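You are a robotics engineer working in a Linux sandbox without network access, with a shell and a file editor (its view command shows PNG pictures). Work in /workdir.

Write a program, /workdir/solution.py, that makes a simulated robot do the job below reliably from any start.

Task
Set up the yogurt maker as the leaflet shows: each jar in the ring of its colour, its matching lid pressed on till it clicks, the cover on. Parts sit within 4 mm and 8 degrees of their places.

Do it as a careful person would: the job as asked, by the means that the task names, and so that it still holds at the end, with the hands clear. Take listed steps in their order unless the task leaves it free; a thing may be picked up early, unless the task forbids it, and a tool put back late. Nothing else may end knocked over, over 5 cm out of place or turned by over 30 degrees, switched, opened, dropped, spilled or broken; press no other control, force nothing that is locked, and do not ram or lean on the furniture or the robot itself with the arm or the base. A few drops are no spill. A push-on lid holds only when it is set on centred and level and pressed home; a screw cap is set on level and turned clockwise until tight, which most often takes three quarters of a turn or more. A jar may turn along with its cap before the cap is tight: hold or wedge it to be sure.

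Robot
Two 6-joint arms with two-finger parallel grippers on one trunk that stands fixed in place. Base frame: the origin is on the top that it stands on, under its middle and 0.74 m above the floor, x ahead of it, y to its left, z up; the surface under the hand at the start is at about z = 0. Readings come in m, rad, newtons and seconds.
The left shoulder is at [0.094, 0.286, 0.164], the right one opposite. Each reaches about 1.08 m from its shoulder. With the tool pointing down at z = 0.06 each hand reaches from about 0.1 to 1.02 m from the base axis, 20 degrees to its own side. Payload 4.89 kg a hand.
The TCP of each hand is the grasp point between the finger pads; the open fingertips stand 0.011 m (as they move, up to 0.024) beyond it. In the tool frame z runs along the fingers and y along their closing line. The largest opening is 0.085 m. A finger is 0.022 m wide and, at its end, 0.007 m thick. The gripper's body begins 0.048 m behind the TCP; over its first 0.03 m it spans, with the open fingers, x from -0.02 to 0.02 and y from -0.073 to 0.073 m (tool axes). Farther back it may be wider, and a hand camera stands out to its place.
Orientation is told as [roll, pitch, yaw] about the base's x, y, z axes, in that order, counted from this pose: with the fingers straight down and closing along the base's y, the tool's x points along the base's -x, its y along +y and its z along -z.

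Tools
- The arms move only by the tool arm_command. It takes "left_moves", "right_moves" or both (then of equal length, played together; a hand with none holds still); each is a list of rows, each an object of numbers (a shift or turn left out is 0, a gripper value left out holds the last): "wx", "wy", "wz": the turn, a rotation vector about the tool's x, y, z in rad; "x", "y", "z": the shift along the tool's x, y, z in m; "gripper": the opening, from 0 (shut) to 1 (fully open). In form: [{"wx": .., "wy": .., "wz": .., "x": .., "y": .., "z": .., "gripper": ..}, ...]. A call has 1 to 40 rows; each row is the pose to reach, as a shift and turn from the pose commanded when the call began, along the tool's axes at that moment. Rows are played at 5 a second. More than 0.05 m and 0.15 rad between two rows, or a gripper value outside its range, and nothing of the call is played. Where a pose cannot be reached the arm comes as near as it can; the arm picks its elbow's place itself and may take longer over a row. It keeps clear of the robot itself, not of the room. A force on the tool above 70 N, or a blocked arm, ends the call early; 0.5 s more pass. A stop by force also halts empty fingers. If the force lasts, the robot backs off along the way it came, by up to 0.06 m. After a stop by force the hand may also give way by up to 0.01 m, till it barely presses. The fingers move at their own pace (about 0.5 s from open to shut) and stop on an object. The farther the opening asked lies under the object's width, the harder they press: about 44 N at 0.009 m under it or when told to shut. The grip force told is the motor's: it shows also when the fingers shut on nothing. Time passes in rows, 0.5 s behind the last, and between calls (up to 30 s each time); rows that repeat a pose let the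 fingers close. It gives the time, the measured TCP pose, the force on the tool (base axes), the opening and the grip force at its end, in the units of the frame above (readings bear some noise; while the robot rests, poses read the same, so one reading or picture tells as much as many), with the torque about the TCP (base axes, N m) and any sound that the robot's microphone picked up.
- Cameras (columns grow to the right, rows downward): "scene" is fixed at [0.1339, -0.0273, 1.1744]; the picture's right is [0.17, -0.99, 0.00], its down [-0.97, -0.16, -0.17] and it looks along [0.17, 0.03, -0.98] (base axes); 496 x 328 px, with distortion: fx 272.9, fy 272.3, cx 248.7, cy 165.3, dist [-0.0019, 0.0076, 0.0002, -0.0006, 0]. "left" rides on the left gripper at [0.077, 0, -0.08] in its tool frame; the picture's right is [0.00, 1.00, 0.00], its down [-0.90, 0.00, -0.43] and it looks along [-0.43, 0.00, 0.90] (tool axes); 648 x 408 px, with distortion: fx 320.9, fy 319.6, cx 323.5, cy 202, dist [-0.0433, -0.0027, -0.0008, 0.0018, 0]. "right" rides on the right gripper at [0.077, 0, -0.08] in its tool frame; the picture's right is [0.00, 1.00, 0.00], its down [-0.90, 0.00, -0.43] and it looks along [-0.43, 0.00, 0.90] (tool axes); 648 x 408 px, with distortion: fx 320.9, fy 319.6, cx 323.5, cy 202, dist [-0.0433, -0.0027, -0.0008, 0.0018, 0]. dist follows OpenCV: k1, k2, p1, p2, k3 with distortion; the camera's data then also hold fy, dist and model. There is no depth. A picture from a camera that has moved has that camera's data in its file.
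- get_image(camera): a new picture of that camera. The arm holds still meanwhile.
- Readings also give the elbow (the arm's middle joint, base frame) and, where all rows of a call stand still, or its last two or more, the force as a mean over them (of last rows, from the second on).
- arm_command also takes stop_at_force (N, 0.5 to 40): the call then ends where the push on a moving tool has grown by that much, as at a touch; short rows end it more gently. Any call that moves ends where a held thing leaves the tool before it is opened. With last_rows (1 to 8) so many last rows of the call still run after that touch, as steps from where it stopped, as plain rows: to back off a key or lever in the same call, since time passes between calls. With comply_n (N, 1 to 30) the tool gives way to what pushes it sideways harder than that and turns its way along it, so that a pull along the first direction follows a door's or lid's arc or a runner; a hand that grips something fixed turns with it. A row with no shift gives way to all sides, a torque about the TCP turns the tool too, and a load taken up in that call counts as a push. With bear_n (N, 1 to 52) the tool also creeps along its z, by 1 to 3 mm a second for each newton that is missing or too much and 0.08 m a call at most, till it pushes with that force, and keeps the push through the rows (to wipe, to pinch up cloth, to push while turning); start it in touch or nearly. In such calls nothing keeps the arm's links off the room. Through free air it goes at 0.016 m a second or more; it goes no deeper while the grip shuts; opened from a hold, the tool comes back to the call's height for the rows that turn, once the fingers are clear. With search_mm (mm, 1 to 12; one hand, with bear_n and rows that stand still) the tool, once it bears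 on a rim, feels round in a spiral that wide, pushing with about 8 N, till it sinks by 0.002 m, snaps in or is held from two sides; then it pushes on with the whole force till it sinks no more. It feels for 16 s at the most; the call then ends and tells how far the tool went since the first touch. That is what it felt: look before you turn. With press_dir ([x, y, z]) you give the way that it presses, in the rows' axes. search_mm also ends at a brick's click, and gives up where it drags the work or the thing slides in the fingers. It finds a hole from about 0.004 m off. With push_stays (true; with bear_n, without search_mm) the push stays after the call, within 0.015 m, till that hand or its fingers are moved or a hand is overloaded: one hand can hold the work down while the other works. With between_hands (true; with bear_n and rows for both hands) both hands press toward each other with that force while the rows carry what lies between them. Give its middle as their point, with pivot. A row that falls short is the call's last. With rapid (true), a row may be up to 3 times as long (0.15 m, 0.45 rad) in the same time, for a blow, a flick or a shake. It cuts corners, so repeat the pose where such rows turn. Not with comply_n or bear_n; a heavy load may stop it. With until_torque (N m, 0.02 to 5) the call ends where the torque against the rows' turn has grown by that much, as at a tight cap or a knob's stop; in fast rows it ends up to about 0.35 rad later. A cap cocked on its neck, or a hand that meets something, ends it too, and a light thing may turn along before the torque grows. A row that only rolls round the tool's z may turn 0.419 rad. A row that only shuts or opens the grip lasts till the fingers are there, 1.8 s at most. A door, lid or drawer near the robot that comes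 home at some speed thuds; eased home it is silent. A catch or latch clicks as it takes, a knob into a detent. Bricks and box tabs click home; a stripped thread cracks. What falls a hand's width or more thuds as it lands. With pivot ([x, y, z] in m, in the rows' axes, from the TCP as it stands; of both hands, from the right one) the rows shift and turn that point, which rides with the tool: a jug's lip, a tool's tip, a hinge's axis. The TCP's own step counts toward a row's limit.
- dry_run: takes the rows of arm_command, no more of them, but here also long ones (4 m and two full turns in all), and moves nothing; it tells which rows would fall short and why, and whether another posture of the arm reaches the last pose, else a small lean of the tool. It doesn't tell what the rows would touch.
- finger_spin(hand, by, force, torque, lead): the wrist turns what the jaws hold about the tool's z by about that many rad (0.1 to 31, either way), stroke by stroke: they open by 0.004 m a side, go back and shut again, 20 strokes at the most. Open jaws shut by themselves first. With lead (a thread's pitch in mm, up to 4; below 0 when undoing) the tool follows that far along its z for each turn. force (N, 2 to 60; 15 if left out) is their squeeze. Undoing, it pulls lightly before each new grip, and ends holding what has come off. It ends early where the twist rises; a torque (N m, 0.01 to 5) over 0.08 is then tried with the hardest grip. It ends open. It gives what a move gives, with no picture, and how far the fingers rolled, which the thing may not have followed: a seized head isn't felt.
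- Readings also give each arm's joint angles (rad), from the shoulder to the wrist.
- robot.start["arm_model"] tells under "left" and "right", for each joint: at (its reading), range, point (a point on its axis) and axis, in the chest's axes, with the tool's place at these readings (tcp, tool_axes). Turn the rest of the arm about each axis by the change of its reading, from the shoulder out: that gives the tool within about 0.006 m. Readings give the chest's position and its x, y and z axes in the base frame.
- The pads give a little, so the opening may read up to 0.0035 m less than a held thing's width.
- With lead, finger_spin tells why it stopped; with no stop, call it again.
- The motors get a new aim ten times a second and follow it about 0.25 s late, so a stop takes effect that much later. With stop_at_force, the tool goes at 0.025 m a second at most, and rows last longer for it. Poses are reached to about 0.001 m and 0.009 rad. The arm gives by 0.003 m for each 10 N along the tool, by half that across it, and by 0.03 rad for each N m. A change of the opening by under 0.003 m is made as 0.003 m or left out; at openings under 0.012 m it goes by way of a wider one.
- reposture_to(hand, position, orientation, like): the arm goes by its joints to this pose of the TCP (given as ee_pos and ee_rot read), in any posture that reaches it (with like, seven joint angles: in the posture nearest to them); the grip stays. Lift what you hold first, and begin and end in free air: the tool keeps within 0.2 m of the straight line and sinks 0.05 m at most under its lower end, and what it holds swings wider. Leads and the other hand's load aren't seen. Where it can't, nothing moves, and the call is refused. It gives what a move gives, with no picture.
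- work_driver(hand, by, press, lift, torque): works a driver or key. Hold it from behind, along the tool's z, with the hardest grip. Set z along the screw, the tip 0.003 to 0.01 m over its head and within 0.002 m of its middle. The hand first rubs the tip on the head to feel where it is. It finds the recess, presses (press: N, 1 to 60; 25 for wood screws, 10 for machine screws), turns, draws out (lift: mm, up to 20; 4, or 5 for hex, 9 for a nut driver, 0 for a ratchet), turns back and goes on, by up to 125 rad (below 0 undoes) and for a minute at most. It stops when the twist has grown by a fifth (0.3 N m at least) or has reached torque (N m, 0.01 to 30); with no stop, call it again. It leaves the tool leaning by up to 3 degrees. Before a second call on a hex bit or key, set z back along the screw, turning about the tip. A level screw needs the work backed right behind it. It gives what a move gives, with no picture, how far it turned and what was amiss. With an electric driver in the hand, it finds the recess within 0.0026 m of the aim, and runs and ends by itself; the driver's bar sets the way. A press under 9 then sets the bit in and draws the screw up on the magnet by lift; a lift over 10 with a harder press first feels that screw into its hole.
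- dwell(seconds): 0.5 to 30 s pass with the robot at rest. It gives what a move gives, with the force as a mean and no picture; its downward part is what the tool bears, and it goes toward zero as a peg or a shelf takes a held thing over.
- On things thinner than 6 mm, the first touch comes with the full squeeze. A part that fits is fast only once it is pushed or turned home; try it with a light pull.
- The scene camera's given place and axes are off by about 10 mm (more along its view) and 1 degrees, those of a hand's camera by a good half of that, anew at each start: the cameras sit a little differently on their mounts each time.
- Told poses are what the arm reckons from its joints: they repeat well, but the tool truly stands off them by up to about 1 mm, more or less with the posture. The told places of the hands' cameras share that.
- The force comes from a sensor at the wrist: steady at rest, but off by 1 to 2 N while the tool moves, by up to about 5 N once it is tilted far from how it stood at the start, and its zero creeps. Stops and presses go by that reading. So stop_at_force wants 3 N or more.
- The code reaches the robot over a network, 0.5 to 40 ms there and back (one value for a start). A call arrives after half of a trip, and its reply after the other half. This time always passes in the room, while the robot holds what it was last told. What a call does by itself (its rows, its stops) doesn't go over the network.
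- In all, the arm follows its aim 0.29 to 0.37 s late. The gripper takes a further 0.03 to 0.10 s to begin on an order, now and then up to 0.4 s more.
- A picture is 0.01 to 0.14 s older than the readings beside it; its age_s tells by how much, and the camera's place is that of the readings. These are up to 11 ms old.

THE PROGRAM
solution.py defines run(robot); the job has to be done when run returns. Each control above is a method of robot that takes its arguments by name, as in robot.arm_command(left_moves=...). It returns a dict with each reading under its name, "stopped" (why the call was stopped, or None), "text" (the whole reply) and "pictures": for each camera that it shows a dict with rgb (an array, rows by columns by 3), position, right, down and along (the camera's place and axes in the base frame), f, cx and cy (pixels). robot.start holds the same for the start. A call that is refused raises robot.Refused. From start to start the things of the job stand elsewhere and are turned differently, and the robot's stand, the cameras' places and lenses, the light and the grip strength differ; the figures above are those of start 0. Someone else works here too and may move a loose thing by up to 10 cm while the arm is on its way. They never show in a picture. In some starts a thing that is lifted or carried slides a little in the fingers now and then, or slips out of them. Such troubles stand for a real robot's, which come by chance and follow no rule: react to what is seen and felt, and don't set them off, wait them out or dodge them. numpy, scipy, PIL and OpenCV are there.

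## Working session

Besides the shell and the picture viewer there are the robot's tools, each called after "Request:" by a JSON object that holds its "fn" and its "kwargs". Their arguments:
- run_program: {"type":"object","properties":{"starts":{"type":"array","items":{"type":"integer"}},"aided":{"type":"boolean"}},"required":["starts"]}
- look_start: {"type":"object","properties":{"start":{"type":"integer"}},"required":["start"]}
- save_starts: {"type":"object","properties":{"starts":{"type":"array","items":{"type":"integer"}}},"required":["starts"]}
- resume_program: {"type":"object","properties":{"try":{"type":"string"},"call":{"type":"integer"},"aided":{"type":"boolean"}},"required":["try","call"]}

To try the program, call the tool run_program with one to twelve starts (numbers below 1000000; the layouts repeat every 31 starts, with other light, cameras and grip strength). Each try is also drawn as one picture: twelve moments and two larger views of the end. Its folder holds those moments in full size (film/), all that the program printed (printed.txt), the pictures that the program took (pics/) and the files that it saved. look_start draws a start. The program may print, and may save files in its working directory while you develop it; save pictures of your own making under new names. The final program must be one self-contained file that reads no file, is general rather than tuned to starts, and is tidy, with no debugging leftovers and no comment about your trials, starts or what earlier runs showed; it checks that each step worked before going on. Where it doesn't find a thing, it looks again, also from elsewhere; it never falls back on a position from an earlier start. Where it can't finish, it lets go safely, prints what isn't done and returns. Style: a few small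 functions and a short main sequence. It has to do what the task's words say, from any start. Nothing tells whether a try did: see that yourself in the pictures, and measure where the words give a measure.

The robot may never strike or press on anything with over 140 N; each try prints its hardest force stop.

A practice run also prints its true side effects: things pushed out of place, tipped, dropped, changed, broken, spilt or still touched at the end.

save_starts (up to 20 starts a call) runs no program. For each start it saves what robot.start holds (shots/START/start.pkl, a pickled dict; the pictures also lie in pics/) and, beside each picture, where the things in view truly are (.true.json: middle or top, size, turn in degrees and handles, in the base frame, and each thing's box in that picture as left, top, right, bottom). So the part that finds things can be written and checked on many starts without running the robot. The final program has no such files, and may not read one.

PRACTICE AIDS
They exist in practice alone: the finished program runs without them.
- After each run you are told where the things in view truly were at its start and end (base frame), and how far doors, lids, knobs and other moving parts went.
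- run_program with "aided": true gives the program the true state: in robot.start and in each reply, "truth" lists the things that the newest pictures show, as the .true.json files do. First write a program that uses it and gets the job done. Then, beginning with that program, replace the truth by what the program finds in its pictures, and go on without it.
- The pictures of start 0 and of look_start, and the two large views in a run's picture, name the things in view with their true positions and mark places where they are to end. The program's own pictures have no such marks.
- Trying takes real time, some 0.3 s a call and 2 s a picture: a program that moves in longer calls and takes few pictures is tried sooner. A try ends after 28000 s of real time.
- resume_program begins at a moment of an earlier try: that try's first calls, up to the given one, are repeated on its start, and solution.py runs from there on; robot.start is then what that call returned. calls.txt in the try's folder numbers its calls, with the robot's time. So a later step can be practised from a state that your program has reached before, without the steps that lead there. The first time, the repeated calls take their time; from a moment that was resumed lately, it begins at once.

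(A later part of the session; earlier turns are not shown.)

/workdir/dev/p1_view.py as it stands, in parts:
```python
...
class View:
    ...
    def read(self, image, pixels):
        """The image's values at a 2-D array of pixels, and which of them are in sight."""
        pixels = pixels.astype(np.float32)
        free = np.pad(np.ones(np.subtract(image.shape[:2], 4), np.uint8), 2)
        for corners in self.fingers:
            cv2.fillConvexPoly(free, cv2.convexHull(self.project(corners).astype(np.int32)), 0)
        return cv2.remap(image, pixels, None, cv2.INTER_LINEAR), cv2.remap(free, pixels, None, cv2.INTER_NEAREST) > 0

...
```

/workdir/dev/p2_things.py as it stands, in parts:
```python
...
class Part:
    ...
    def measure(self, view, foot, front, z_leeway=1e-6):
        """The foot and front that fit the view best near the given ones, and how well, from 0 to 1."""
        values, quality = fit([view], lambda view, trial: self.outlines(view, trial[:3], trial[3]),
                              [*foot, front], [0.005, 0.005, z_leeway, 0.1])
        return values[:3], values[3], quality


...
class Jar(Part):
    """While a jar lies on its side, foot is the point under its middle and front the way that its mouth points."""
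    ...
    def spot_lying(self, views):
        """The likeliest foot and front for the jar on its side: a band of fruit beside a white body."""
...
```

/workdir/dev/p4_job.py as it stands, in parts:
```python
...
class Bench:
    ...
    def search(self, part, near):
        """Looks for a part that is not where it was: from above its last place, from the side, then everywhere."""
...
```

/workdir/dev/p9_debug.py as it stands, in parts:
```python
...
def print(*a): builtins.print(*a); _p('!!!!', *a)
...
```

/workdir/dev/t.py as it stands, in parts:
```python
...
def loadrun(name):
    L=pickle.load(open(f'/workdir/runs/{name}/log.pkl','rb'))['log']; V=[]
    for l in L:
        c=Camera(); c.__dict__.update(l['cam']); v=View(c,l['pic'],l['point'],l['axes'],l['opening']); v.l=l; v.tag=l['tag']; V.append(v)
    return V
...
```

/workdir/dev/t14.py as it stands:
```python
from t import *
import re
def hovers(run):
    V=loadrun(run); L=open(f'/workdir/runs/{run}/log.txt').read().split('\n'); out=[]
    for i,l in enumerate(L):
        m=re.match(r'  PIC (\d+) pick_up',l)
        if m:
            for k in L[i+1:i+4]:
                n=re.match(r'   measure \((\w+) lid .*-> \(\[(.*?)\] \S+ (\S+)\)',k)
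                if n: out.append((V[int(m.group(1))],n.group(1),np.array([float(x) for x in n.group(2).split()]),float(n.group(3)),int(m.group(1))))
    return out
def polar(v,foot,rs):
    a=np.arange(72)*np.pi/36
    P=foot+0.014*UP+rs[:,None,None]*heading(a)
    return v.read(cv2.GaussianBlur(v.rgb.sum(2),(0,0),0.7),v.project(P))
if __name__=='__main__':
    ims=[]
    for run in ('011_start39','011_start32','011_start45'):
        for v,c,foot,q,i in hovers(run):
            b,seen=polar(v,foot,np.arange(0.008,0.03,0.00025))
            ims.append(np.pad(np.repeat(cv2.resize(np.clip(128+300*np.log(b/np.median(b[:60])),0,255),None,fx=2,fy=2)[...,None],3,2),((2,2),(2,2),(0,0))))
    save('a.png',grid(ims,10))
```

View /workdir/dev/a.png

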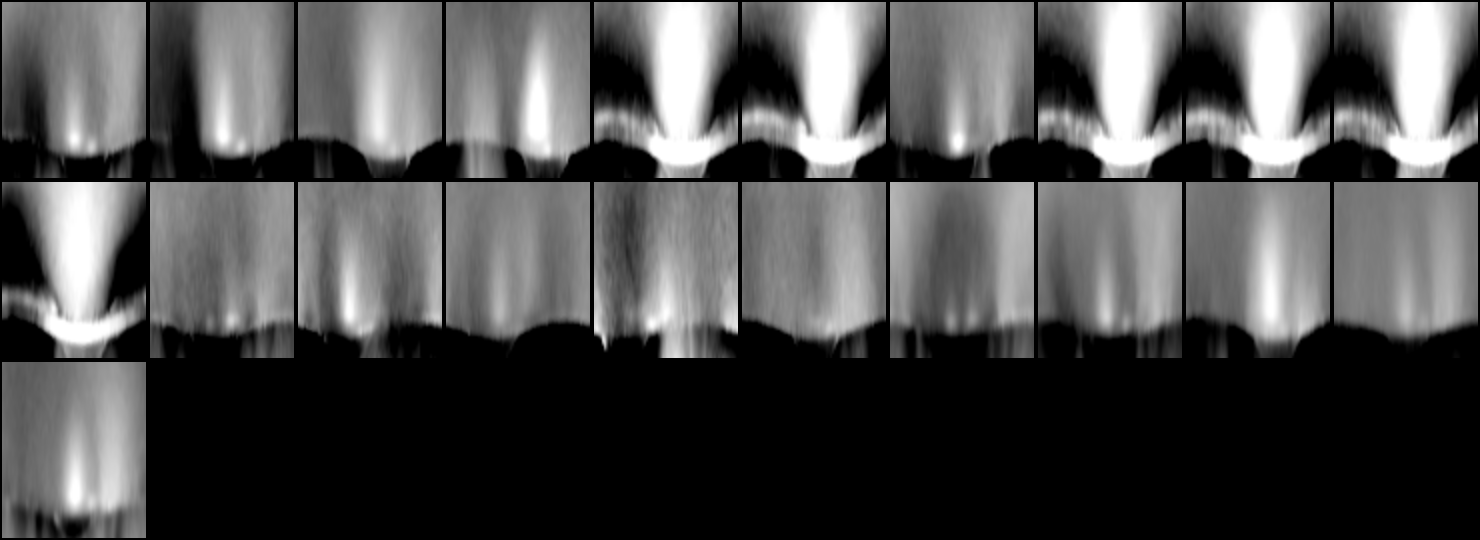

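```bash
cd /workdir/dev; cat > t15.py <<'E'
from t14 import *
R=[]
for f in sorted(glob.glob('/workdir/runs/0[01][019]_*/log.pkl')):
    run=f.split('/')[3]
    for v,c,foot,q,i in hovers(run):
        if q<0.45: continue
        b,seen=polar(v,foot,np.arange(0.017,0.0266,0.0005)); b=np.log(b+10)
        rise=(b[5:]-b[:-5]).max(0)
        R.append((round(float(np.median(rise)),3),round(float(np.percentile(rise,30)),3),run,c,i))
R.sort(reverse=True)
for r in R[:14]: print(r)
print(len(R))
E
python3 t15.py; grep -n -B3 -A3 'press<insert' ../runs/011_start4[578]/log.txt | cut -c1-260 | head -60;  grep -c 'press<insert' ../runs/011*/log.txt; grep -c 'true_carrier' ../runs/011*/log.txt
```

```text
(0.46, 0.409, '011_start39', 'orange', 54)
(0.452, 0.392, '011_start39', 'orange', 75)
(0.44, 0.369, '011_start39', 'orange', 66)
(0.437, 0.386, '011_start39', 'orange', 84)
(0.432, 0.385, '011_start39', 'orange', 93)
(0.422, 0.374, '011_start39', 'orange', 45)
(0.088, 0.075, '009_start11', 'red', 52)
(0.085, 0.064, '011_start32', 'red', 41)
(0.081, 0.061, '011_start48', 'red', 41)
(0.074, 0.054, '010_start40', 'green', 37)
(0.073, 0.051, '011_start33', 'green', 41)
(0.058, 0.043, '011_start46', 'yellow', 42)
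(0.056, 0.02, '011_start46', 'green', 56)
(0.054, 0.041, '011_start48', 'purple', 38)
97
../runs/011_start45/log.txt-203-227.7 r settle<insert<install [ 0.3083  0.0597  0.1058  1.862  -0.003 ] F [0.0, 0.0, -1.9] op 0.0513 
../runs/011_start45/log.txt-204-228.8 r settle<insert<install [0.3071 0.0597 0.1041 1.871  0.005 ] F [-0.2, 0.2, -2.6] op 0.0513 
../runs/011_start45/log.txt-205-231.3 r feel_down<insert<install [0.3071 0.0609 0.0855 1.871  0.008 ] F [-0.4, 0.1, -2.4] op 0.0513 {'stopped in row 10 (right hand)': 'the force on the tool changed by as much as was asked; the commanded p', 'stopped': 'stopped
../runs/011_start45/log.txt:206:239.2 r press<insert<install<install_all [0.3054 0.0645 0.0745 1.89   0.014 ] F [-0.1, -0.8, -2.4] op 0.0513 {'the right tool went since the first touch': [-0.0015, 0.0035, 0.0001], 'stopped in row 3 (right hand)': 'it sank and 
../runs/011_start45/log.txt-207-240.4 r grip<let_go<install<install_all [0.3055 0.0644 0.0745 1.89   0.014 ] F [0.0, -0.1, -0.4] op 0.0636 
../runs/011_start45/log.txt-208-241.9 r let_go<install<install_all [0.3058 0.0644 0.1753 1.89   0.014 ] F [-0.6, -0.3, -0.3] op 0.0636 
../runs/011_start45/log.txt-209-243.0 r grip<let_go<install<install_all [0.3059 0.0644 0.1752 1.89   0.01  ] F [-0.5, -0.6, -0.4] op 0.0853 
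--
../runs/011_start45/log.txt-313-   measure_held (right yellow lid [-0.0035  0.      0.0234] 0.0) -> ([-0.0041  0.0012  0.0252] 0.0)
../runs/011_start45/log.txt-314-347.3 r carry<insert<install [ 0.3775 -0.0371  0.1284  2.515   0.154 ] F [-0.4, -0.3, -0.3] op 0.053 
../runs/011_start45/log.txt-315-349.2 r feel_down<insert<install [ 0.3773 -0.0368  0.115   2.517   0.159 ] F [0.0, 0.0, 0.1] op 0.053 {'stopped in row 7 (right hand)': 'the force on the tool changed by as much as was asked; the commanded p', 'stopped': 'stoppe
../runs/011_start45/log.txt:316:367.1 r press<insert<install<install_all [ 0.3778 -0.0374  0.1074  2.515   0.163 ] F [-1.8, -1.4, 9.3] op 0.053 {'the right tool went since the first touch': [0.0, -0.0008, 0.0001]}
../runs/011_start45/log.txt-317-369.4 r press<snap_on<install<install_all [ 0.3776 -0.0369  0.1058  2.515   0.163 ] F [-6.2, -3.3, 26.1] op 0.053 {'heard': 'snap'}
../runs/011_start45/log.txt-318-371.3 r grip<let_go<snap_on<install [ 0.3769 -0.0379  0.0946  2.515   0.152 ] F [-0.2, -0.2, 0.0] op 0.0649 
../runs/011_start45/log.txt-319-372.8 r let_go<snap_on<install [ 0.377  -0.0375  0.1751  2.515   0.152 ] F [0.0, 0.3, -0.3] op 0.0649 
--
../runs/011_start47/log.txt-84-97.3 l carry<insert<install [0.3144 0.0015 0.1072 0.8    0.151 ] F [0.4, -0.3, -1.8] op 0.0513 
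../runs/011_start47/log.txt-85-98.3 l settle<insert<install [0.3143 0.0014 0.1066 0.8    0.151 ] F [0.4, -0.3, -1.5] op 0.0513 
../runs/011_start47/log.txt-86-101.2 l feel_down<insert<install [0.3138 0.0011 0.0786 0.8    0.151 ] F [0.0, -0.2, -1.5] op 0.0513 {'stopped in row 12 (left hand)': 'the force on the tool changed by as much as was asked; the commanded p', 'stopped': 'stopped i
../runs/011_start47/log.txt:87:117.4 l press<insert<install<install_all [0.3085 0.0076 0.0784 0.841  0.157 ] F [-10.2, -8.8, 6.8] op 0.0513 {'the left tool went since the first touch': [-0.0057, 0.007, 0.0]}
../runs/011_start47/log.txt-88-118.9 l grip<let_go<install<install_all [0.3112 0.0107 0.0749 0.838  0.141 ] F [0.0, -0.7, 0.5] op 0.0631 
../runs/011_start47/log.txt-89-120.3 l let_go<install<install_all [0.3112 0.0107 0.1758 0.838  0.141 ] F [0.5, -0.2, -0.7] op 0.0631 
../runs/011_start47/log.txt-90-121.3 l grip<let_go<install<install_all [0.3114 0.0105 0.1757 0.839  0.141 ] F [0.0, -0.2, -0.3] op 0.0851 
--
../runs/011_start48/log.txt-85-   measure (carrier [0.3304 0.0279 0.026 ] 3.1086) -> ([0.3303 0.0272 0.026 ] 3.1095 0.8375)
../runs/011_start48/log.txt-86-101.0 l carry<insert<install [ 0.3091 -0.0318  0.1053 -1.918   0.    ] F [-0.2, -0.4, -1.5] op 0.0512 
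../runs/011_start48/log.txt-87-104.0 l feel_down<insert<install [ 0.3093 -0.0321  0.0781 -1.918   0.    ] F [-0.1, -0.4, -1.8] op 0.0512 {'stopped in row 12 (left hand)': 'the force on the tool changed by as much as was asked; the commanded p', 'stopped': 'sto
../runs/011_start48/log.txt:88:121.3 l press<insert<install<install_all [ 0.3115 -0.0324  0.0765 -1.873   0.    ] F [-1.5, -1.8, 4.5] op 0.0512 {'the left tool went since the first touch': [0.0023, -0.0002, -0.001]}
../runs/011_start48/log.txt-89-122.8 l grip<let_go<install<install_all [ 0.3116 -0.0324  0.0737 -1.873  -0.002 ] F [-0.1, -0.4, 0.3] op 0.0637 
../runs/011_start48/log.txt-90-124.3 l let_go<install<install_all [ 0.311  -0.0318  0.1749 -1.873  -0.002 ] F [0.0, -0.1, -0.1] op 0.0637 
../runs/011_start48/log.txt-91-125.5 l grip<let_go<install<install_all [ 0.311  -0.0318  0.1749 -1.873  -0.002 ] F [0.1, 0.1, -0.2] op 0.0851 
--
../runs/011_start48/log.txt-277-315.8 r settle<insert<install [ 0.3114 -0.031   0.1263  1.243   0.003 ] F [-0.3, -0.7, 0.5] op 0.0531 
../runs/011_start48/log.txt-278-316.9 r settle<insert<install [ 0.3098 -0.0313  0.1271  1.243   0.003 ] F [0.1, -0.3, 0.1] op 0.0531 
../runs/011_start48/log.txt-279-318.9 r feel_down<insert<install [ 0.3104 -0.0311  0.1139  1.243   0.    ] F [-0.6, 0.1, 0.2] op 0.0531 {'stopped in row 7 (right hand)': 'the force on the tool changed by as much as was asked; the commanded p', 'stopped': 'stop
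../runs/011_start48/log.txt:280:337.2 r press<insert<install<install_all [ 0.3102 -0.0317  0.1053  1.237  -0.004 ] F [-0.8, 0.6, 8.9] op 0.0531 {'the right tool went since the first touch': [0.0002, -0.0006, 0.0]}
../runs/011_start48/log.txt-281-339.4 r press<snap_on<install<install_all [ 0.3106 -0.0311  0.1043  1.256  -0.003 ] F [-3.6, -3.1, 29.4] op 0.0531 {'heard': 'snap'}
../runs/011_start48/log.txt-282-340.9 r grip<let_go<snap_on<install [ 0.3099 -0.032   0.0937  1.258  -0.003 ] F [-0.1, -0.4, 0.4] op 0.0653 
../runs/011_start48/log.txt-283-342.4 r let_go<snap_on<install [ 0.3097 -0.0318  0.1753  1.258   0.    ] F [-0.5, -0.4, 0.1] op 0.0653 
../runs/011_start32/log.txt:1
../runs/011_start33/log.txt:1
../runs/011_start34/log.txt:0
../runs/011_start37/log.txt:2
../runs/011_start39/log.txt:18
../runs/011_start43/log.txt:0
../runs/011_start44/log.txt:0
../runs/011_start45/log.txt:2
../runs/011_start46/log.txt:0
../runs/011_start47/log.txt:1
../runs/011_start48/log.txt:2
../runs/011_start49/log.txt:2
../runs/011_start32/log.txt:0
../runs/011_start33/log.txt:0
../runs/011_start34/log.txt:0
../runs/011_start37/log.txt:0
../runs/011_start39/log.txt:0
../runs/011_start43/log.txt:0
../runs/011_start44/log.txt:0
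../runs/011_start45/log.txt:0
../runs/011_start46/log.txt:0
../runs/011_start47/log.txt:8
../runs/011_start48/log.txt:8
../runs/011_start49/log.txt:0
```

```bash
cd /workdir/dev; cat > t15.py <<'E'
from t import *
import re
for f in sorted(glob.glob('/workdir/runs/0[01][019]_*/log.pkl')):
    run=f.split('/')[3]; L=open(f'/workdir/runs/{run}/log.txt').read().split('\n'); V=None; col=None
    for i,l in enumerate(L):
        m=re.match(r'!!!! (\w+) (\w+): ',l)
        if m: col=m.group(1) if m.group(2)=='jar' and 'reach' not in l else None
        m=re.match(r'  PIC (\d+) views_from<view_over<search',l)
        if m and col and run!='009_start0':
            V=V or loadrun(run); v=V[int(m.group(1))]; j=Jar(col)
            n=re.search(col+r' jar=\[(.*?)\]',L[i+1]); qs=None
            if n: p=np.r_[[float(x)/1000 for x in n.group(1).split()],0]; qs=round(j.measure(v,p,0)[2],2)
            foot,front,s=j.spot_lying([v]); j.lying=True; ql=j.measure(v,foot,front)[2]
            print(run,m.group(1),col,'standing',n and n.group(1),qs,'lying',foot*1000,round(float(s),2),round(ql,2))
E
python3 t15.py
```

```text
009_start11 27 green standing None None lying [244. 128.   0.] 0.88 0.95
009_start11 29 green standing None None lying [ 440. -146.    0.] 0.51 0.15
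009_start11 30 green standing None None lying [ 432. -150.    0.] 0.28 0.37
010_start38 18 purple standing 188 272 0.61 lying [190. 272.   0.] 0.8 0.8
010_start38 20 purple standing None None lying [186. 274.   0.] 1.0 0.88
010_start38 22 purple standing None None lying [292. 368.   0.] 0.98 0.83
010_start38 24 purple standing None None lying [302. 116.   0.] 0.01 0.07
010_start38 25 purple standing None None lying [288. 370.   0.] 0.06 0.68
010_start40 27 red standing 162 168 0.78 lying [342. -36.   0.] 0.49 0.5
011_start37 27 orange standing 176  62 0.75 lying [280.  -4.   0.] 0.45 0.37
011_start37 29 orange standing None None lying [138.   8.   0.] 0.75 0.42
011_start37 31 orange standing None None lying [170.  14.   0.] 0.78 0.85
011_start37 33 orange standing None None lying [318. -46.   0.] 0.33 0.33
011_start37 34 orange standing 170  42 0.75 lying [176.  44.   0.] 0.43 0.63
011_start39 27 yellow standing 512 336 0.69 lying [508. 338.   0.] 0.56 0.48
011_start43 24 yellow standing None None lying [382. 244.   0.] 0.65 0.83
011_start43 26 yellow standing None None lying [350. 366.   0.] 0.9 0.83
011_start43 28 yellow standing None None lying [328.  30.   0.] 0.49 0.52
011_start43 29 yellow standing 348 372 0.75 lying [374.  58.   0.] 0.57 0.22
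011_start46 30 orange standing None None lying [ 172. -108.    0.] 0.8 0.78
011_start46 32 orange standing None None lying [142.  40.   0.] 0.77 0.8
011_start46 34 orange standing None None lying [308. -38.   0.] 0.54 0.5
011_start46 35 orange standing None None lying [182.  42.   0.] 0.33 0.58
011_start47 27 green standing None None lying [406.  20.   0.] 0.53 0.4
011_start47 28 green standing 118 156 0.78 lying [378. -12.   0.] 0.41 0.28
011_start48 24 yellow standing 262 452 0.85 lying [178. 180.   0.] 0.39 0.28
011_start48 51 yellow standing None None lying [384. -54.   0.] 0.27 0.18
011_start49 40 orange standing None None lying [310. 260.   0.] 0.89 0.85
011_start49 42 orange standing None None lying [224.  78.   0.] 0.32 0.57
011_start49 43 orange standing 322 282 0.71 lying [276.  82.   0.] 0.41 0.42
011_start49 47 orange standing None None lying [-120.  194.    0.] 0.0 0.35
011_start49 48 orange standing None None lying [226.  76.   0.] 0.28 0.55
```

```bash
cd /workdir/dev; wc -l p*.py; cat build.sh; cat p0_head.py p1_view.py
```

```text
   55 p0_head.py
  212 p1_view.py
  173 p2_things.py
  152 p3_arm.py
  477 p4_job.py
   45 p9_debug.py
 1114 total
#!/bin/bash
cd /workdir/dev
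cat p0_head.py p1_view.py p2_things.py p3_arm.py p4_job.py > ../solution.py
[ "$1" = dev ] && cat p9_debug.py >> ../solution.py
cd /tmp && python3 -c "
import ast;ast.parse(open('/workdir/solution.py').read())" && wc -l /workdir/solution.py
"""Sets up the yogurt maker: carrier into the base, each jar in its ring, each lid snapped on, cover on.

Lengths are in m, angles in rad, in the robot's base frame, whose z = 0 is the table top.
A pose of a hand is [x, y, z, yaw, lean]; a positive lean lifts the hand's camera.
"""
from itertools import product

import cv2
import numpy as np
from scipy.optimize import linear_sum_assignment
from scipy.spatial.transform import Rotation

UP = np.array([0.0, 0.0, 1.0])
FULL_OPENING = 0.085

COLOURS = ["red", "purple", "yellow", "green", "orange"]  # the rings, anticlockwise from the base's label
FRUITS = ["strawberry", "blueberry", "lemon", "kiwi", "peach"]  # what shows in the jars of these colours
BASE_RADIUS, BASE_HEIGHT, BASE_FLOOR, BASE_LEDGE = 0.1076, 0.058, 0.026, 0.050
RING_SPREAD, RING_OUTER, RING_INNER, RING_HEIGHT = 0.063, 0.031, 0.027, 0.016
YOGURT = [(0.0235, 0.019), (0.0235, 0.052), (0.0213, 0.058)]  # radius and height of the edges of a jar's white filling


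class Trouble(Exception):
    """A step went wrong in a way that a fresh look and another attempt may mend."""


class BaseMoved(Trouble):
    pass


# ---------------------------------------------------------------- geometry

def wrap(angle):
    return (angle + np.pi) % (2 * np.pi) - np.pi


def heading(angle):
    return np.stack([np.cos(angle), np.sin(angle), np.zeros_like(angle)], -1)


def ramp(value, low, high):
    return np.clip((value - low) / (high - low), 0, 1)


def apart(a, b):
    return np.hypot(a[..., 0] - b[..., 0], a[..., 1] - b[..., 1])


def tool_axes(yaw, lean=0.0, roll=0.0):
    return Rotation.from_euler("xyz", [roll, lean, yaw]).as_matrix() @ np.diag([-1.0, 1.0, -1.0])


def tip_length(opening):
    return 0.024 - 0.013 * (opening / FULL_OPENING) ** 2.3


# ---------------------------------------------------------------- pictures

TABLE_COLOUR = np.array([130.0, 100.0, 74.0])
TINTS = {  # hue and its tolerance in degrees, least saturation, least chroma
    "red": (0, 13, 0.45, 25), "orange": (28, 12, 0.66, 55), "yellow": (51, 11, 0.55, 35),
    "green": (100, 25, 0.35, 15), "purple": (275, 35, 0.25, 12), "teal": (160, 45, 0.12, 8),
    "strawberry": (4, 11, 0.5, 12), "peach": (22, 7, 0.62, 20), "lemon": (43, 12, 0.58, 12),
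    "kiwi": (84, 33, 0.25, 8), "blueberry": (305, 50, 0.16, 6)}


class Camera:
    """What is learnt of a hand's camera: its shift and turn on the mount, and its white balance."""

    def __init__(self):
        self.mount, self.gain = np.zeros(6), np.ones(3)

    def balance(self, views):
        samples = [view.read(view.picture["rgb"], view.project(TABLE[110:320:2, 100:650:2])) for view in views]
        self.gain = TABLE_COLOUR / np.median(np.vstack([colours[seen] for colours, seen in samples]), 0)

    def calibrate(self, views, base):
        """Finds the mount that puts the base's rim at one place in all views; returns that place and the quality."""
        def model(view, trial):
            self.mount = trial[2:]
            return base.outlines(view, np.r_[trial[:2], 0], 0)
        values, quality = fit(views, model, [*base.foot[:2], *np.zeros(6)], [0.02] * 2 + [0.005] * 3 + [0.012] * 3,
                              (20, 14, 10, 5, 2.5, 2.5))
        self.mount = values[2:]
        return np.r_[values[:2], 0], quality


class View:
    """One picture of a hand's camera."""

    def __init__(self, camera, picture, point, axes, opening):
        self.camera, self.picture, self.cues = camera, picture, {}
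        half, tip = opening / 2 - 0.001, tip_length(opening) + 0.002
        corners = np.array([(x, y, z) for x in (-0.013, 0.013) for y, z in (
            (half, tip), (half + 0.011, tip), (half + 0.018, -0.02), (half + 0.04, -0.045), (half, -0.04))])
        self.fingers = [point + (corners * [1, side, 1]) @ axes.T for side in (1, -1)]

    @property
    def axes(self):
        told = np.array([self.picture[key] for key in ("right", "down", "along")]).T
        return told @ Rotation.from_rotvec(self.camera.mount[3:]).as_matrix()

    @property
    def eye(self):
        return self.picture["position"] + self.axes @ self.camera.mount[:3]

    @property
    def rgb(self):
        return (self.picture["rgb"] * self.camera.gain).astype(np.float32)

    def project(self, points):
        p = self.picture
        local = (points - self.eye) @ self.axes
        x, y = np.moveaxis(local[..., :2] / np.maximum(local[..., 2:], 1e-3), -1, 0)
        k1, k2, p1, p2, _ = p["dist"]
        r = np.minimum(x * x + y * y, 3)
        bulge = 1 + k1 * r + k2 * r * r
        return np.stack([p["f"] * (x * bulge + 2 * p1 * x * y + p2 * (r + 2 * x * x)) + p["cx"],
                         p["fy"] * (y * bulge + p1 * (r + 2 * y * y) + 2 * p2 * x * y) + p["cy"]], -1)

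    def read(self, image, pixels):
        """The image's values at a 2-D array of pixels, and which of them are in sight."""
        pixels = pixels.astype(np.float32)
        free = np.pad(np.ones(np.subtract(image.shape[:2], 4), np.uint8), 2)
        for corners in self.fingers:
            cv2.fillConvexPoly(free, cv2.convexHull(self.project(corners).astype(np.int32)), 0)
        return cv2.remap(image, pixels, None, cv2.INTER_LINEAR), cv2.remap(free, pixels, None, cv2.INTER_NEAREST) > 0

    def cue(self, name):
        """How much each pixel looks "white", "cool" (unlike the wooden table) or like a tint."""
        if name not in self.cues:
            rgb = cv2.GaussianBlur(self.rgb, (0, 0), 0.6)
            if name == "white":
                self.cues[name] = rgb.min(2) / 255
            elif name == "cool":
                self.cues[name] = 2 * (rgb[..., 1] - rgb[..., 0]) / (rgb[..., 1] + rgb[..., 0] + 20)
            else:
                hue, saturation, value = cv2.split(cv2.cvtColor(rgb, cv2.COLOR_RGB2HSV))
                middle, tolerance, least, chroma = TINTS[name]
                off = np.abs((hue - middle + 180) % 360 - 180)
                self.cues[name] = (ramp(off, 1.2 * tolerance, 0.8 * tolerance) * ramp(saturation, least - 0.06, least + 0.06)
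                                   * ramp(saturation * value, 0.6 * chroma, 1.4 * chroma))
        return self.cues[name]


# ---------------------------------------------------------------- finding things roughly

CELL = 0.002
TABLE = np.stack(np.meshgrid(np.arange(-0.12, 0.68, CELL), np.arange(-0.74, 0.78, CELL), [0.0], indexing="ij"), -1)[:, :, 0]


def from_above(view, cue, z):
    return view.read(view.cue(cue), view.project(TABLE + z * UP))


def offsets(radius):
    steps = np.arange(-round(radius / CELL), round(radius / CELL) + 1) * CELL
    x, y = np.meshgrid(steps, steps, indexing="ij")
    return x, y, np.hypot(x, y) + 1e-9


def correlate(image, kernel):
    return cv2.filter2D(image.astype(np.float32), -1, kernel.astype(np.float32), borderType=cv2.BORDER_CONSTANT)


def patch_votes(view, tint, z, inner, outer):
    """For each table cell, how well a disc or ring of this tint fits there, from 0 to 1."""
    flat, seen = from_above(view, tint, z)
    r = offsets(outer + 0.02)[2]
    body = (r >= inner) & (r <= outer)
    around = (r > outer + 0.008) & (r < outer + 0.02) | (r < inner - 0.008)
    return correlate(flat * seen, body / body.sum() - around / around.sum())


def rim_votes(view, cue, z, radius):
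    """For each table cell, along how much of a circle round it the cue falls off outwards, up to 1."""
    flat, seen = from_above(view, cue, z)
    slope_x, slope_y = np.gradient(cv2.GaussianBlur(flat, (0, 0), 0.8))
    weight = cv2.erode(seen.astype(np.uint8), np.ones((5, 5))) / (np.hypot(slope_x, slope_y) + 0.012)
    x, y, r = offsets(radius + 0.004)
    band = np.exp(-((r - radius) / 0.0015) ** 2)
    band /= -band.sum() * r
    return correlate(slope_x * weight, band * x) + correlate(slope_y * weight, band * y)


def peak(votes):
    cell = np.unravel_index(votes.argmax(), votes.shape)
    return TABLE[cell].copy(), votes[cell]


def ring_centres(hub, front):
    return hub + RING_SPREAD * heading(front + np.arange(5) * 2 * np.pi / 5)


def wall(views, cue, foot, radius, heights, angles):
    """The cue on an upright cylinder's wall for each angle, from the views that face it, and its weight."""
    out = heading(angles)
    points = foot + radius * out + heights[:, None, None] * UP
    total, weights = 0, 0
    for view in views:
        sight = view.eye - points
        distance = np.linalg.norm(sight, axis=2)
        values, seen = view.read(view.cue(cue), view.project(points))
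        weight = seen * np.maximum(np.sum(sight * out, 2) / distance - 0.15, 0) / distance ** 2
        total, weights = total + (weight * values).mean(0), weights + weight.mean(0)
    return total / (weights + 1e-6), weights


# ---------------------------------------------------------------- measuring things finely

def outline(view, foot, profile, cue, count=72):
    """The silhouette of an upright round body: points, outward normals and the cue that falls off there.

    profile lists the radius and height of its edges; those of a hole have negative radii.
    """
    out = heading(np.arange(count) * 2 * np.pi / count)
    profile, eye = np.array(profile), view.eye - foot
    outermost = profile[np.argmax((profile[:, :1] - out @ eye) / (eye[2] - profile[:, 1:]), 0)]
    return foot + outermost[:, :1] * out + outermost[:, 1:] * UP, out, cue


def edges(view, points, out, cue, reach):
    """Searches across a contour for where the cue falls off: pixels, their normals, which were found, which in sight.

    Glare shifts the border of a tint, so the last, short search goes by the change of colour itself.
    """
    pixels = view.project(points)
    along = view.project(points + 1e-3 * np.cross(UP, out)) - pixels
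    normal = along[:, ::-1] * [1, -1] / (np.linalg.norm(along, axis=1, keepdims=True) + 1e-9)
    normal *= np.sign(np.sum(normal * (view.project(points + 1e-3 * out) - pixels), 1, keepdims=True))
    steps = np.arange(-reach - 1.5, reach + 1.6, 0.25)
    across = pixels[:, None] + steps[:, None] * normal[:, None]
    values, seen = view.read(view.cue(cue), across)
    if cue in TINTS and reach < 3:
        colours = cv2.GaussianBlur(np.sqrt(view.read(view.rgb, across)[0]), (9, 1), 2.0)
        fall = np.linalg.norm(colours[:, :-8] - colours[:, 8:], axis=2) / 20 * (values.max(1, keepdims=True) > 0.05)
    else:
        values = cv2.GaussianBlur(values, (9, 1), 2.0)
        fall = values[:, :-8] - values[:, 8:]
    best = fall.argmax(1)
    found = seen.all(1) & (best > 0) & (best < fall.shape[1] - 1) & (fall.max(1) > 0.02)
    return pixels + steps[4:-4][best, None] * normal, normal, found, seen.all(1)


def fit(views, model, guess, leeway, reaches=(12, 6, 4, 2.5)):
    """Fits model(view, values), a list of outlines, to the views' edges, searching less far each time.

    Returns the values and the share of the visible contour that lies on an edge.
    """
    guess, leeway = np.array(guess, float), np.array(leeway)
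    values = guess

    def misses(trial):
        return np.concatenate([np.sum((view.project(part[0]) - pixels) * normal, 1)[found]
                               for view, parts in zip(views, marks)
                               for part, (pixels, normal, found, _) in zip(model(view, trial), parts)])

    for reach in reaches:
        marks = [[edges(view, *part, reach) for part in model(view, values)] for view in views]
        for _ in range(4):
            miss = misses(values)
            slopes = np.array([misses(values + step) - miss for step in np.diag(leeway * 1e-5)]) * 1e5
            weighted = slopes / (1 + (4 * miss / reach) ** 2)
            values = values - leeway * np.linalg.solve(weighted @ slopes.T + np.eye(len(guess)),
                                                       weighted @ miss + (values - guess) / leeway)
    visible = sum(mark[3].sum() for parts in marks for mark in parts)
    return values, np.sum(np.abs(misses(values)) < 1.5) / max(visible, 30)
```

```bash
cd /workdir/dev; cat p2_things.py p3_arm.py
```

```text
# ---------------------------------------------------------------- the parts

class Part:
    """A part, known by foot (the middle of its underside; None while it is not found) and the way that it faces.

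    width and grip_height tell how it is held, lead how far it sinks into its seat and seat_z where that is.
    A part with a sag cannot be measured in the hand, and may have slid down in it by that much.
    """
    radius = height = width = grip_height = lead = seat_z = sag = 0.0

    def __init__(self, colour=""):
        self.name = f"{colour} {type(self).__name__.lower()}".strip()
        self.colour, self.foot, self.front = colour, None, 0.0
        self.placed = self.lying = False
        self.failed_grasps = []

    def posts(self):
        """Upright tubes (x, y, inner radius, outer radius, top) that enclose the part."""
        return [(*self.foot[:2], 0, self.radius, self.foot[2] + self.height)]

    def grudge(self, arm, pose):
        """The extra cost of a grasp that is like one that has failed."""
        return sum(0.4 + 1.5 * (abs(wrap(pose[3] - failed[3])) < 0.6)
                   for failed_arm, failed in self.failed_grasps if failed_arm is arm and apart(pose, failed) < 0.02)

    def measure(self, view, foot, front, z_leeway=1e-6):
        """The foot and front that fit the view best near the given ones, and how well, from 0 to 1."""
        values, quality = fit([view], lambda view, trial: self.outlines(view, trial[:3], trial[3]),
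                              [*foot, front], [0.005, 0.005, z_leeway, 0.1])
        return values[:3], values[3], quality


class Base(Part):
    radius, height = BASE_RADIUS, BASE_HEIGHT

    def posts(self):
        return [(*self.foot[:2], 0.098, self.radius, self.height), (*self.foot[:2], 0, 0.098, BASE_FLOOR)]

    def outlines(self, view, foot, front):
        return [outline(view, foot, [(self.radius, self.height)], "white", 120)]

    def find(self, views):
        votes = sum(cv2.dilate(np.max([rim_votes(view, "white", self.height + error, self.radius)
                                       for error in (-0.016, 0, 0.016)], 0), np.ones((7, 7))) for view in views)
        foot, score = peak(cv2.GaussianBlur(votes, (0, 0), 2))
        self.foot = foot if score > 0.6 else None

    def find_label(self, views):
        """Sets front to the middle of the label on the wall; tells whether the whole label was seen."""
        angles = np.radians(np.arange(0, 360, 0.5))
        green, weights = wall(views, "cool", self.foot, self.radius, np.linspace(0.025, 0.042, 12), angles)
        seen = weights > 0.01
        off = np.degrees(np.abs(wrap(angles - angles[:, None])))
        match = (off < 23.7) @ (seen * ramp(green - np.median(green), 0.04, 0.15) - 0.4)
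        best = match.argmax()
        self.front = angles[best]
        return match[best] > 25 and seen[off[best] < 28].all()


class Carrier(Part):
    radius, height, width, grip_height, lead, seat_z = 0.094, 0.078, 0.024, 0.078, 0.016, BASE_FLOOR

    def posts(self):
        rings = [(x, y, 0, RING_OUTER, z + RING_HEIGHT) for x, y, z in ring_centres(self.foot, self.front)]
        return rings + [(*self.foot[:2], 0, 0.014, self.foot[2] + self.height)]

    def outlines(self, view, foot, front):
        return [outline(view, centre, [(radius, 0), (radius, RING_HEIGHT)], colour, 48)
                for centre, colour in zip(ring_centres(foot, front), COLOURS) for radius in (RING_OUTER, -RING_INNER)]

    def spot(self, views, z=0.0):
        """The likeliest foot and front in these views, with a score up to 1."""
        rings = [np.max([patch_votes(view, colour, z + RING_HEIGHT / 2, 0.026, 0.032) for view in views], 0)
                 for colour in COLOURS]
        spots = []
        for front in np.radians(np.arange(0, 360, 3)):
            shifts = np.round(ring_centres(0, front)[:, :2] / CELL).astype(int)
            foot, score = peak(sum(np.roll(ring, -shift, (0, 1)) for ring, shift in zip(rings, shifts)))
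            spots.append((foot + z * UP, front, score / 3.5))
        return max(spots, key=lambda spot: spot[2])


class Jar(Part):
    """While a jar lies on its side, foot is the point under its middle and front the way that its mouth points."""
    radius, height, width, grip_height, lead, seat_z, sag = 0.026, 0.066, 0.052, 0.045, 0.016, BASE_FLOOR, 0.008

    @property
    def fruit(self):
        return FRUITS[COLOURS.index(self.colour)]

    def posts(self):
        if not self.lying:
            return super().posts()
        return [(*(self.foot + along * heading(self.front))[:2], 0, 0.03, self.width) for along in (-0.016, 0.016)]

    def outlines(self, view, foot, front):
        if not self.lying:
            return [outline(view, foot, YOGURT, "white")]
        axis, side, middle = heading(front), heading(front + np.pi / 2), foot + self.radius * UP
        turn = np.linspace(-0.9, 0.9, 20)[:, None]
        arch = middle + 0.0235 * (np.sin(turn) * side + np.cos(turn) * UP)
        flank = middle + np.linspace(-0.012, 0.018, 20)[:, None] * axis
        contours = [(arch - 0.015 * axis, -axis), (flank + 0.0235 * side, side), (flank - 0.0235 * side, -side)]
        return [(points, np.tile(out, (20, 1)), "white") for points, out in contours]

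    def spot_lying(self, views):
        """The likeliest foot and front for the jar on its side: a band of fruit beside a white body."""
        x, y, _ = offsets(0.05)
        spots = []
        for view in views:
            fruit, seen = from_above(view, self.fruit, 0.04)
            white = ramp(from_above(view, "white", 0.04)[0], 0.4, 0.55) * seen
            fruit = fruit * seen
            for front in np.radians(np.arange(0, 360, 10)):
                along, across = x * np.cos(front) + y * np.sin(front), np.abs(y * np.cos(front) - x * np.sin(front))
                bottom = (np.abs(along + 0.023) < 0.006) & (across < 0.018)
                body = ((np.abs(along + 0.009) < 0.004) | (np.abs(along - 0.016) < 0.005)) & (across < 0.018)
                around = (np.abs(along) < 0.04) & (across < 0.038) & ((across > 0.029) | (along > 0.034))
                votes = np.minimum(correlate(fruit, bottom / bottom.sum()), correlate(white, body / body.sum()))
                foot, score = peak(votes - correlate(np.maximum(white, fruit), around / around.sum()))
                spots.append((foot, front, score))
        return max(spots, key=lambda spot: spot[2])


class Lid(Part):
    radius, height, width, grip_height, lead, seat_z = 0.027, 0.014, 0.054, 0.022, 0.011, 0.082

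    def outlines(self, view, foot, front):
        return [outline(view, foot, [(self.radius, 0), (self.radius, 0.012)], self.colour)]

    def spot(self, views, z=0.0):
        foot, score = peak(np.max([patch_votes(view, self.colour, z + 0.007, 0, self.radius) for view in views], 0))
        return foot + z * UP, 0.0, score


class Cover(Part):
    radius, height, width, grip_height, lead, seat_z = 0.1027, 0.085, 0.0316, 0.092, 0.009, BASE_LEDGE

    def posts(self):
        x, y, z = self.foot
        return [(x, y, 0, self.radius, z + 0.052), (x, y, 0, 0.09, z + 0.064), (x, y, 0, 0.016, z + self.height)]

    def outlines(self, view, foot, front):
        return [outline(view, foot, [(radius, 0), (radius, high)], "cool") for radius, high in
                ((self.radius, 0.01), (-0.1005, 0.01), (0.1015, 0.0485))]

    def spot(self, views, z=0.0):
        knob = np.max([patch_votes(view, "teal", z + 0.076, 0, self.width / 2) for view in views], 0)
        band = np.max([rim_votes(view, "cool", z + 0.006, self.radius + 0.001) for view in views], 0)
        foot, score = peak(knob + band)
        return foot + z * UP, 0.0, score / 1.5


def fruit_shown(views, foot):
    """How much of each fruit shows on the wall of a jar that stands at foot."""
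    angles = np.radians(np.arange(0, 360, 5))
    shown = [wall(views, fruit, foot, Jar.radius, np.linspace(0.008, 0.042, 16), angles) for fruit in FRUITS]
    return np.array([tint @ weights / (weights.sum() + 1) for tint, weights in shown])


def standing_jars(views, free):
    """The feet of the jars that stand on free table cells, known by the white disc of their yogurt."""
    disc, (radius, z) = offsets(0.016)[2] < 0.016, YOGURT[-1]
    votes = free * np.max([rim_votes(view, "white", z, radius)
                           * correlate(ramp(from_above(view, "white", z)[0], 0.3, 0.42), disc / disc.sum())
                           for view in views], 0)
    feet = []
    while votes.max() > 0.67:
        feet.append(peak(votes)[0])
        votes[apart(TABLE, feet[-1]) < 0.045] = 0
    return feet


# ---------------------------------------------------------------- the arms

UPPER_ARM, FOREARM, SIDE_STEP, WRIST_LINK, HAND_LENGTH, SHOULDER_Z = 0.425, 0.392, 0.134, 0.1, 0.242, 0.164
CAMERA_IN_HAND, LOOKING_DOWN = np.array([0.077, 0, -0.08]), 0.44
CLEAR_Z = 0.125  # whatever is above this height passes over all the parts


def pose_at(point, yaw, lean=0.0):
    return np.array([*point, wrap(yaw), lean], float)


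def raised(pose, z):
    return np.r_[pose[:2], z, pose[3:]]


def clearance(pose, opening, posts, back):
    """The least gap from the hand, as a set of balls, to the posts and to the leaflet that leans away from x = back."""
    tip, half = tip_length(opening), opening / 2
    finger = [(0.007, half + 0.004, tip - 0.004, 0.005), (-0.007, half + 0.004, tip - 0.004, 0.005),
              (0, half + 0.006, tip - 0.025, 0.012), (0, half + 0.012, -0.03, 0.016), (0, 0.055, -0.066, 0.02)]
    body = [(0, 0, -0.085, 0.037), (0, 0, -0.15, 0.045), (0, 0, -0.23, 0.06), (0.08, 0, -0.092, 0.033)]
    balls = np.array(finger + [(x, -y, z, r) for x, y, z, r in finger] + body)
    centres = pose[:3] + balls[:, :3] @ tool_axes(*pose[3:]).T
    distance = apart(centres, posts[:, None])
    beside = np.maximum(np.maximum(distance - posts[:, 3:4], posts[:, 2:3] - distance), 0)
    gaps = np.hypot(beside, np.maximum(centres[:, 2] - posts[:, 4:5], 0)).min(0)
    return (np.minimum(gaps, 0.8 * (back + 0.7 * centres[:, 2] - centres[:, 0])) - balls[:, 3]).min()


class Arm:
    def __init__(self, robot, name):
        self.robot, self.name, self.camera = robot, name, Camera()
        self.side = 1 if name == "left" else -1
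        self.foot = np.array([*robot.start["arm_model"][name]["point"][0][:2], 0.0])
        self.parked, self.heard, self.load = False, "", None
        self.read(robot.start)

    def read(self, reply):
        roll, lean, yaw = reply[self.name + "_ee_rot"]
        self.point, self.axes = np.array(reply[self.name + "_ee_pos"]), tool_axes(yaw, lean, roll)
        self.pose, self.opening = pose_at(self.point, yaw, lean), reply[self.name + "_opening"]
        self.heard += str(reply.get("heard", ""))

    def look(self):
        picture = self.robot.get_image(camera=self.name)["pictures"][self.name]
        return View(self.camera, picture, self.point, self.axes, self.opening)

    def to_polar(self, pose):
        """The pose as the arm has it: pan of the shoulder, reach of the wrist, z, twist of the wrist, lean."""
        wrist = pose[:3] - HAND_LENGTH * tool_axes(*pose[3:])[:, 2] - self.foot
        reach = np.sqrt(max(wrist[0] ** 2 + wrist[1] ** 2 - SIDE_STEP ** 2, 1e-6))
        pan = np.arctan2(wrist[1], wrist[0]) + self.side * np.arctan2(SIDE_STEP, reach)
        return np.array([pan, reach, pose[2], wrap(pose[3] - pan), pose[4]])

    def from_polar(self, pan, reach, z, twist, lean):
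        wrist = self.foot + reach * heading(pan) + SIDE_STEP * heading(pan - self.side * np.pi / 2)
        return raised(pose_at(wrist + HAND_LENGTH * tool_axes(pan + twist, lean)[:, 2], pan + twist, lean), z)

    def ease(self, pose):
        """How far the pose is, roughly in m, from the limits of the arm; below 0 it is beyond them."""
        pan, reach, z, twist, _ = self.to_polar(pose)
        tool = tool_axes(*pose[3:])[:, 2]
        link = np.array([-tool[2], tool @ heading(pan)])
        out, up = [reach, z - HAND_LENGTH * tool[2] - SHOULDER_Z] - WRIST_LINK * link / np.linalg.norm(link)
        span = np.hypot(out, up)
        bend = np.arccos(np.clip((UPPER_ARM ** 2 + span ** 2 - FOREARM ** 2) / (2 * UPPER_ARM * span), -1, 1))
        elbow_y = self.foot[1] + UPPER_ARM * np.sin(np.arctan2(out, up) - bend) * np.sin(pan)
        return min(0.4 * (reach - 0.17), UPPER_ARM + FOREARM - 0.005 - span, 0.68 - abs(elbow_y),
                   0.1 * (2.9 - abs(twist)))

    def between(self, start, goal, t):
        """A pose on the way, which is straight where the arm's own foot allows and never overwinds the wrist."""
        a, b = self.to_polar(start), self.to_polar(goal)
        x, y, _ = (1 - t) * a[1] * heading(a[0]) + t * b[1] * heading(b[0])
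        return self.from_polar(np.arctan2(y, x), max(np.hypot(x, y), min(a[1], b[1], 0.3)), *(a + t * (b - a))[2:])

    def path(self, goals, step, turn):
        """Poses through the goals, no more than this step and turn apart."""
        poses, shares = [self.pose], np.linspace(0, 1, 25)
        for goal in goals:
            start = poses[-1]
            change = np.diff([self.between(start, goal, t) for t in shares], axis=0)
            effort = np.r_[0, np.cumsum(np.maximum(np.linalg.norm(change[:, :3], axis=1) / step,
                                                   np.linalg.norm(wrap(change[:, 3:]), axis=1) / turn))]
            marks = np.linspace(0, effort[-1], int(effort[-1]) + 2)[1:-1]
            poses += [self.between(start, goal, t) for t in np.interp(marks, effort, shares)] + [goal]
        return poses[1:]

    def rows(self, poses, **gripper):
        rows = [np.r_[(pose[:3] - self.point) @ self.axes,
                      Rotation.from_matrix(self.axes.T @ tool_axes(*pose[3:])).as_rotvec()] for pose in poses]
        return {self.name + "_moves": [dict(zip(("x", "y", "z", "wx", "wy", "wz"), row.tolist()), **gripper) for row in rows]}

    def play(self, poses, opening=None, **options):
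        """Goes through the poses, less than half a turn in each call; tells whether nothing stopped the arm."""
        gripper = {} if opening is None else {"gripper": float(np.clip(opening / FULL_OPENING, 0, 1))}
        while poses:
            turned = np.cumsum(np.abs(wrap(np.diff([self.pose[3]] + [pose[3] for pose in poses[:40]]))))
            count = max(1, np.sum(turned < 2.6))
            reply = self.robot.arm_command(**self.rows(poses[:count], **gripper), **options)
            self.read(reply)
            if reply["stopped"] or any("out of reach" in key for key in reply):
                return False
            poses = poses[count:]
        return True

    def move(self, *goals, opening=None, step=0.035, **options):
        return self.play(self.path(goals, step, 0.11) + [goals[-1]], opening, **options)

    def travel(self, goal, opening=FULL_OPENING):
        """Goes quickly, with an empty hand, over the parts to the goal."""
        low = CLEAR_Z + 0.035
        if self.point[2] < low - 0.01:
            self.move(raised(self.pose, low))
        goals = [goal] if goal[2] >= low else [raised(goal, low)] * 2
        arrived = self.play(self.path(goals, 0.08, 0.28) + goals[-1:], opening, rapid=True)
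        return arrived and (goal[2] >= low or self.move(goal))

    def settle(self, goal):
        for _ in range(2):
            if np.linalg.norm(self.point - goal[:3]) > 0.0005:
                self.move(goal)

    def feel_down(self, z, force=6):
        """Sinks slowly towards this height; tells whether it touched something on the way."""
        return not self.move(raised(self.pose, z), step=0.003, stop_at_force=force)

    def press(self, force, rows=3, **options):
        self.play([self.pose] * rows, bear_n=force, press_dir=(-UP @ self.axes).tolist(), **options)

    def grip(self, opening):
        self.play([self.pose] * 2, opening)

    def holds(self, width):
        return width - 0.005 < self.opening < width + 0.003

    def can_reach(self, goal):
        return not any("fall short" in key for key in self.robot.dry_run(**self.rows(self.path([goal], 0.015, 0.1)[:40])))

    def park(self):
        """Stands the arm up and turns it away, so that the other has the whole table."""
        if not self.parked:
            self.travel(self.from_polar(0, 0.2, 0.62, 0, 0))
            self.parked = self.travel(self.from_polar(-self.side * 1.85, 0.2, 0.62, 0, 0))

    def wake(self):
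        if self.parked:
            self.parked = False
            self.travel(self.from_polar(0, 0.2, 0.62, 0, 0))
            self.travel(self.from_polar(-self.side * 0.2, 0.33, 0.38, 0, 0))
```

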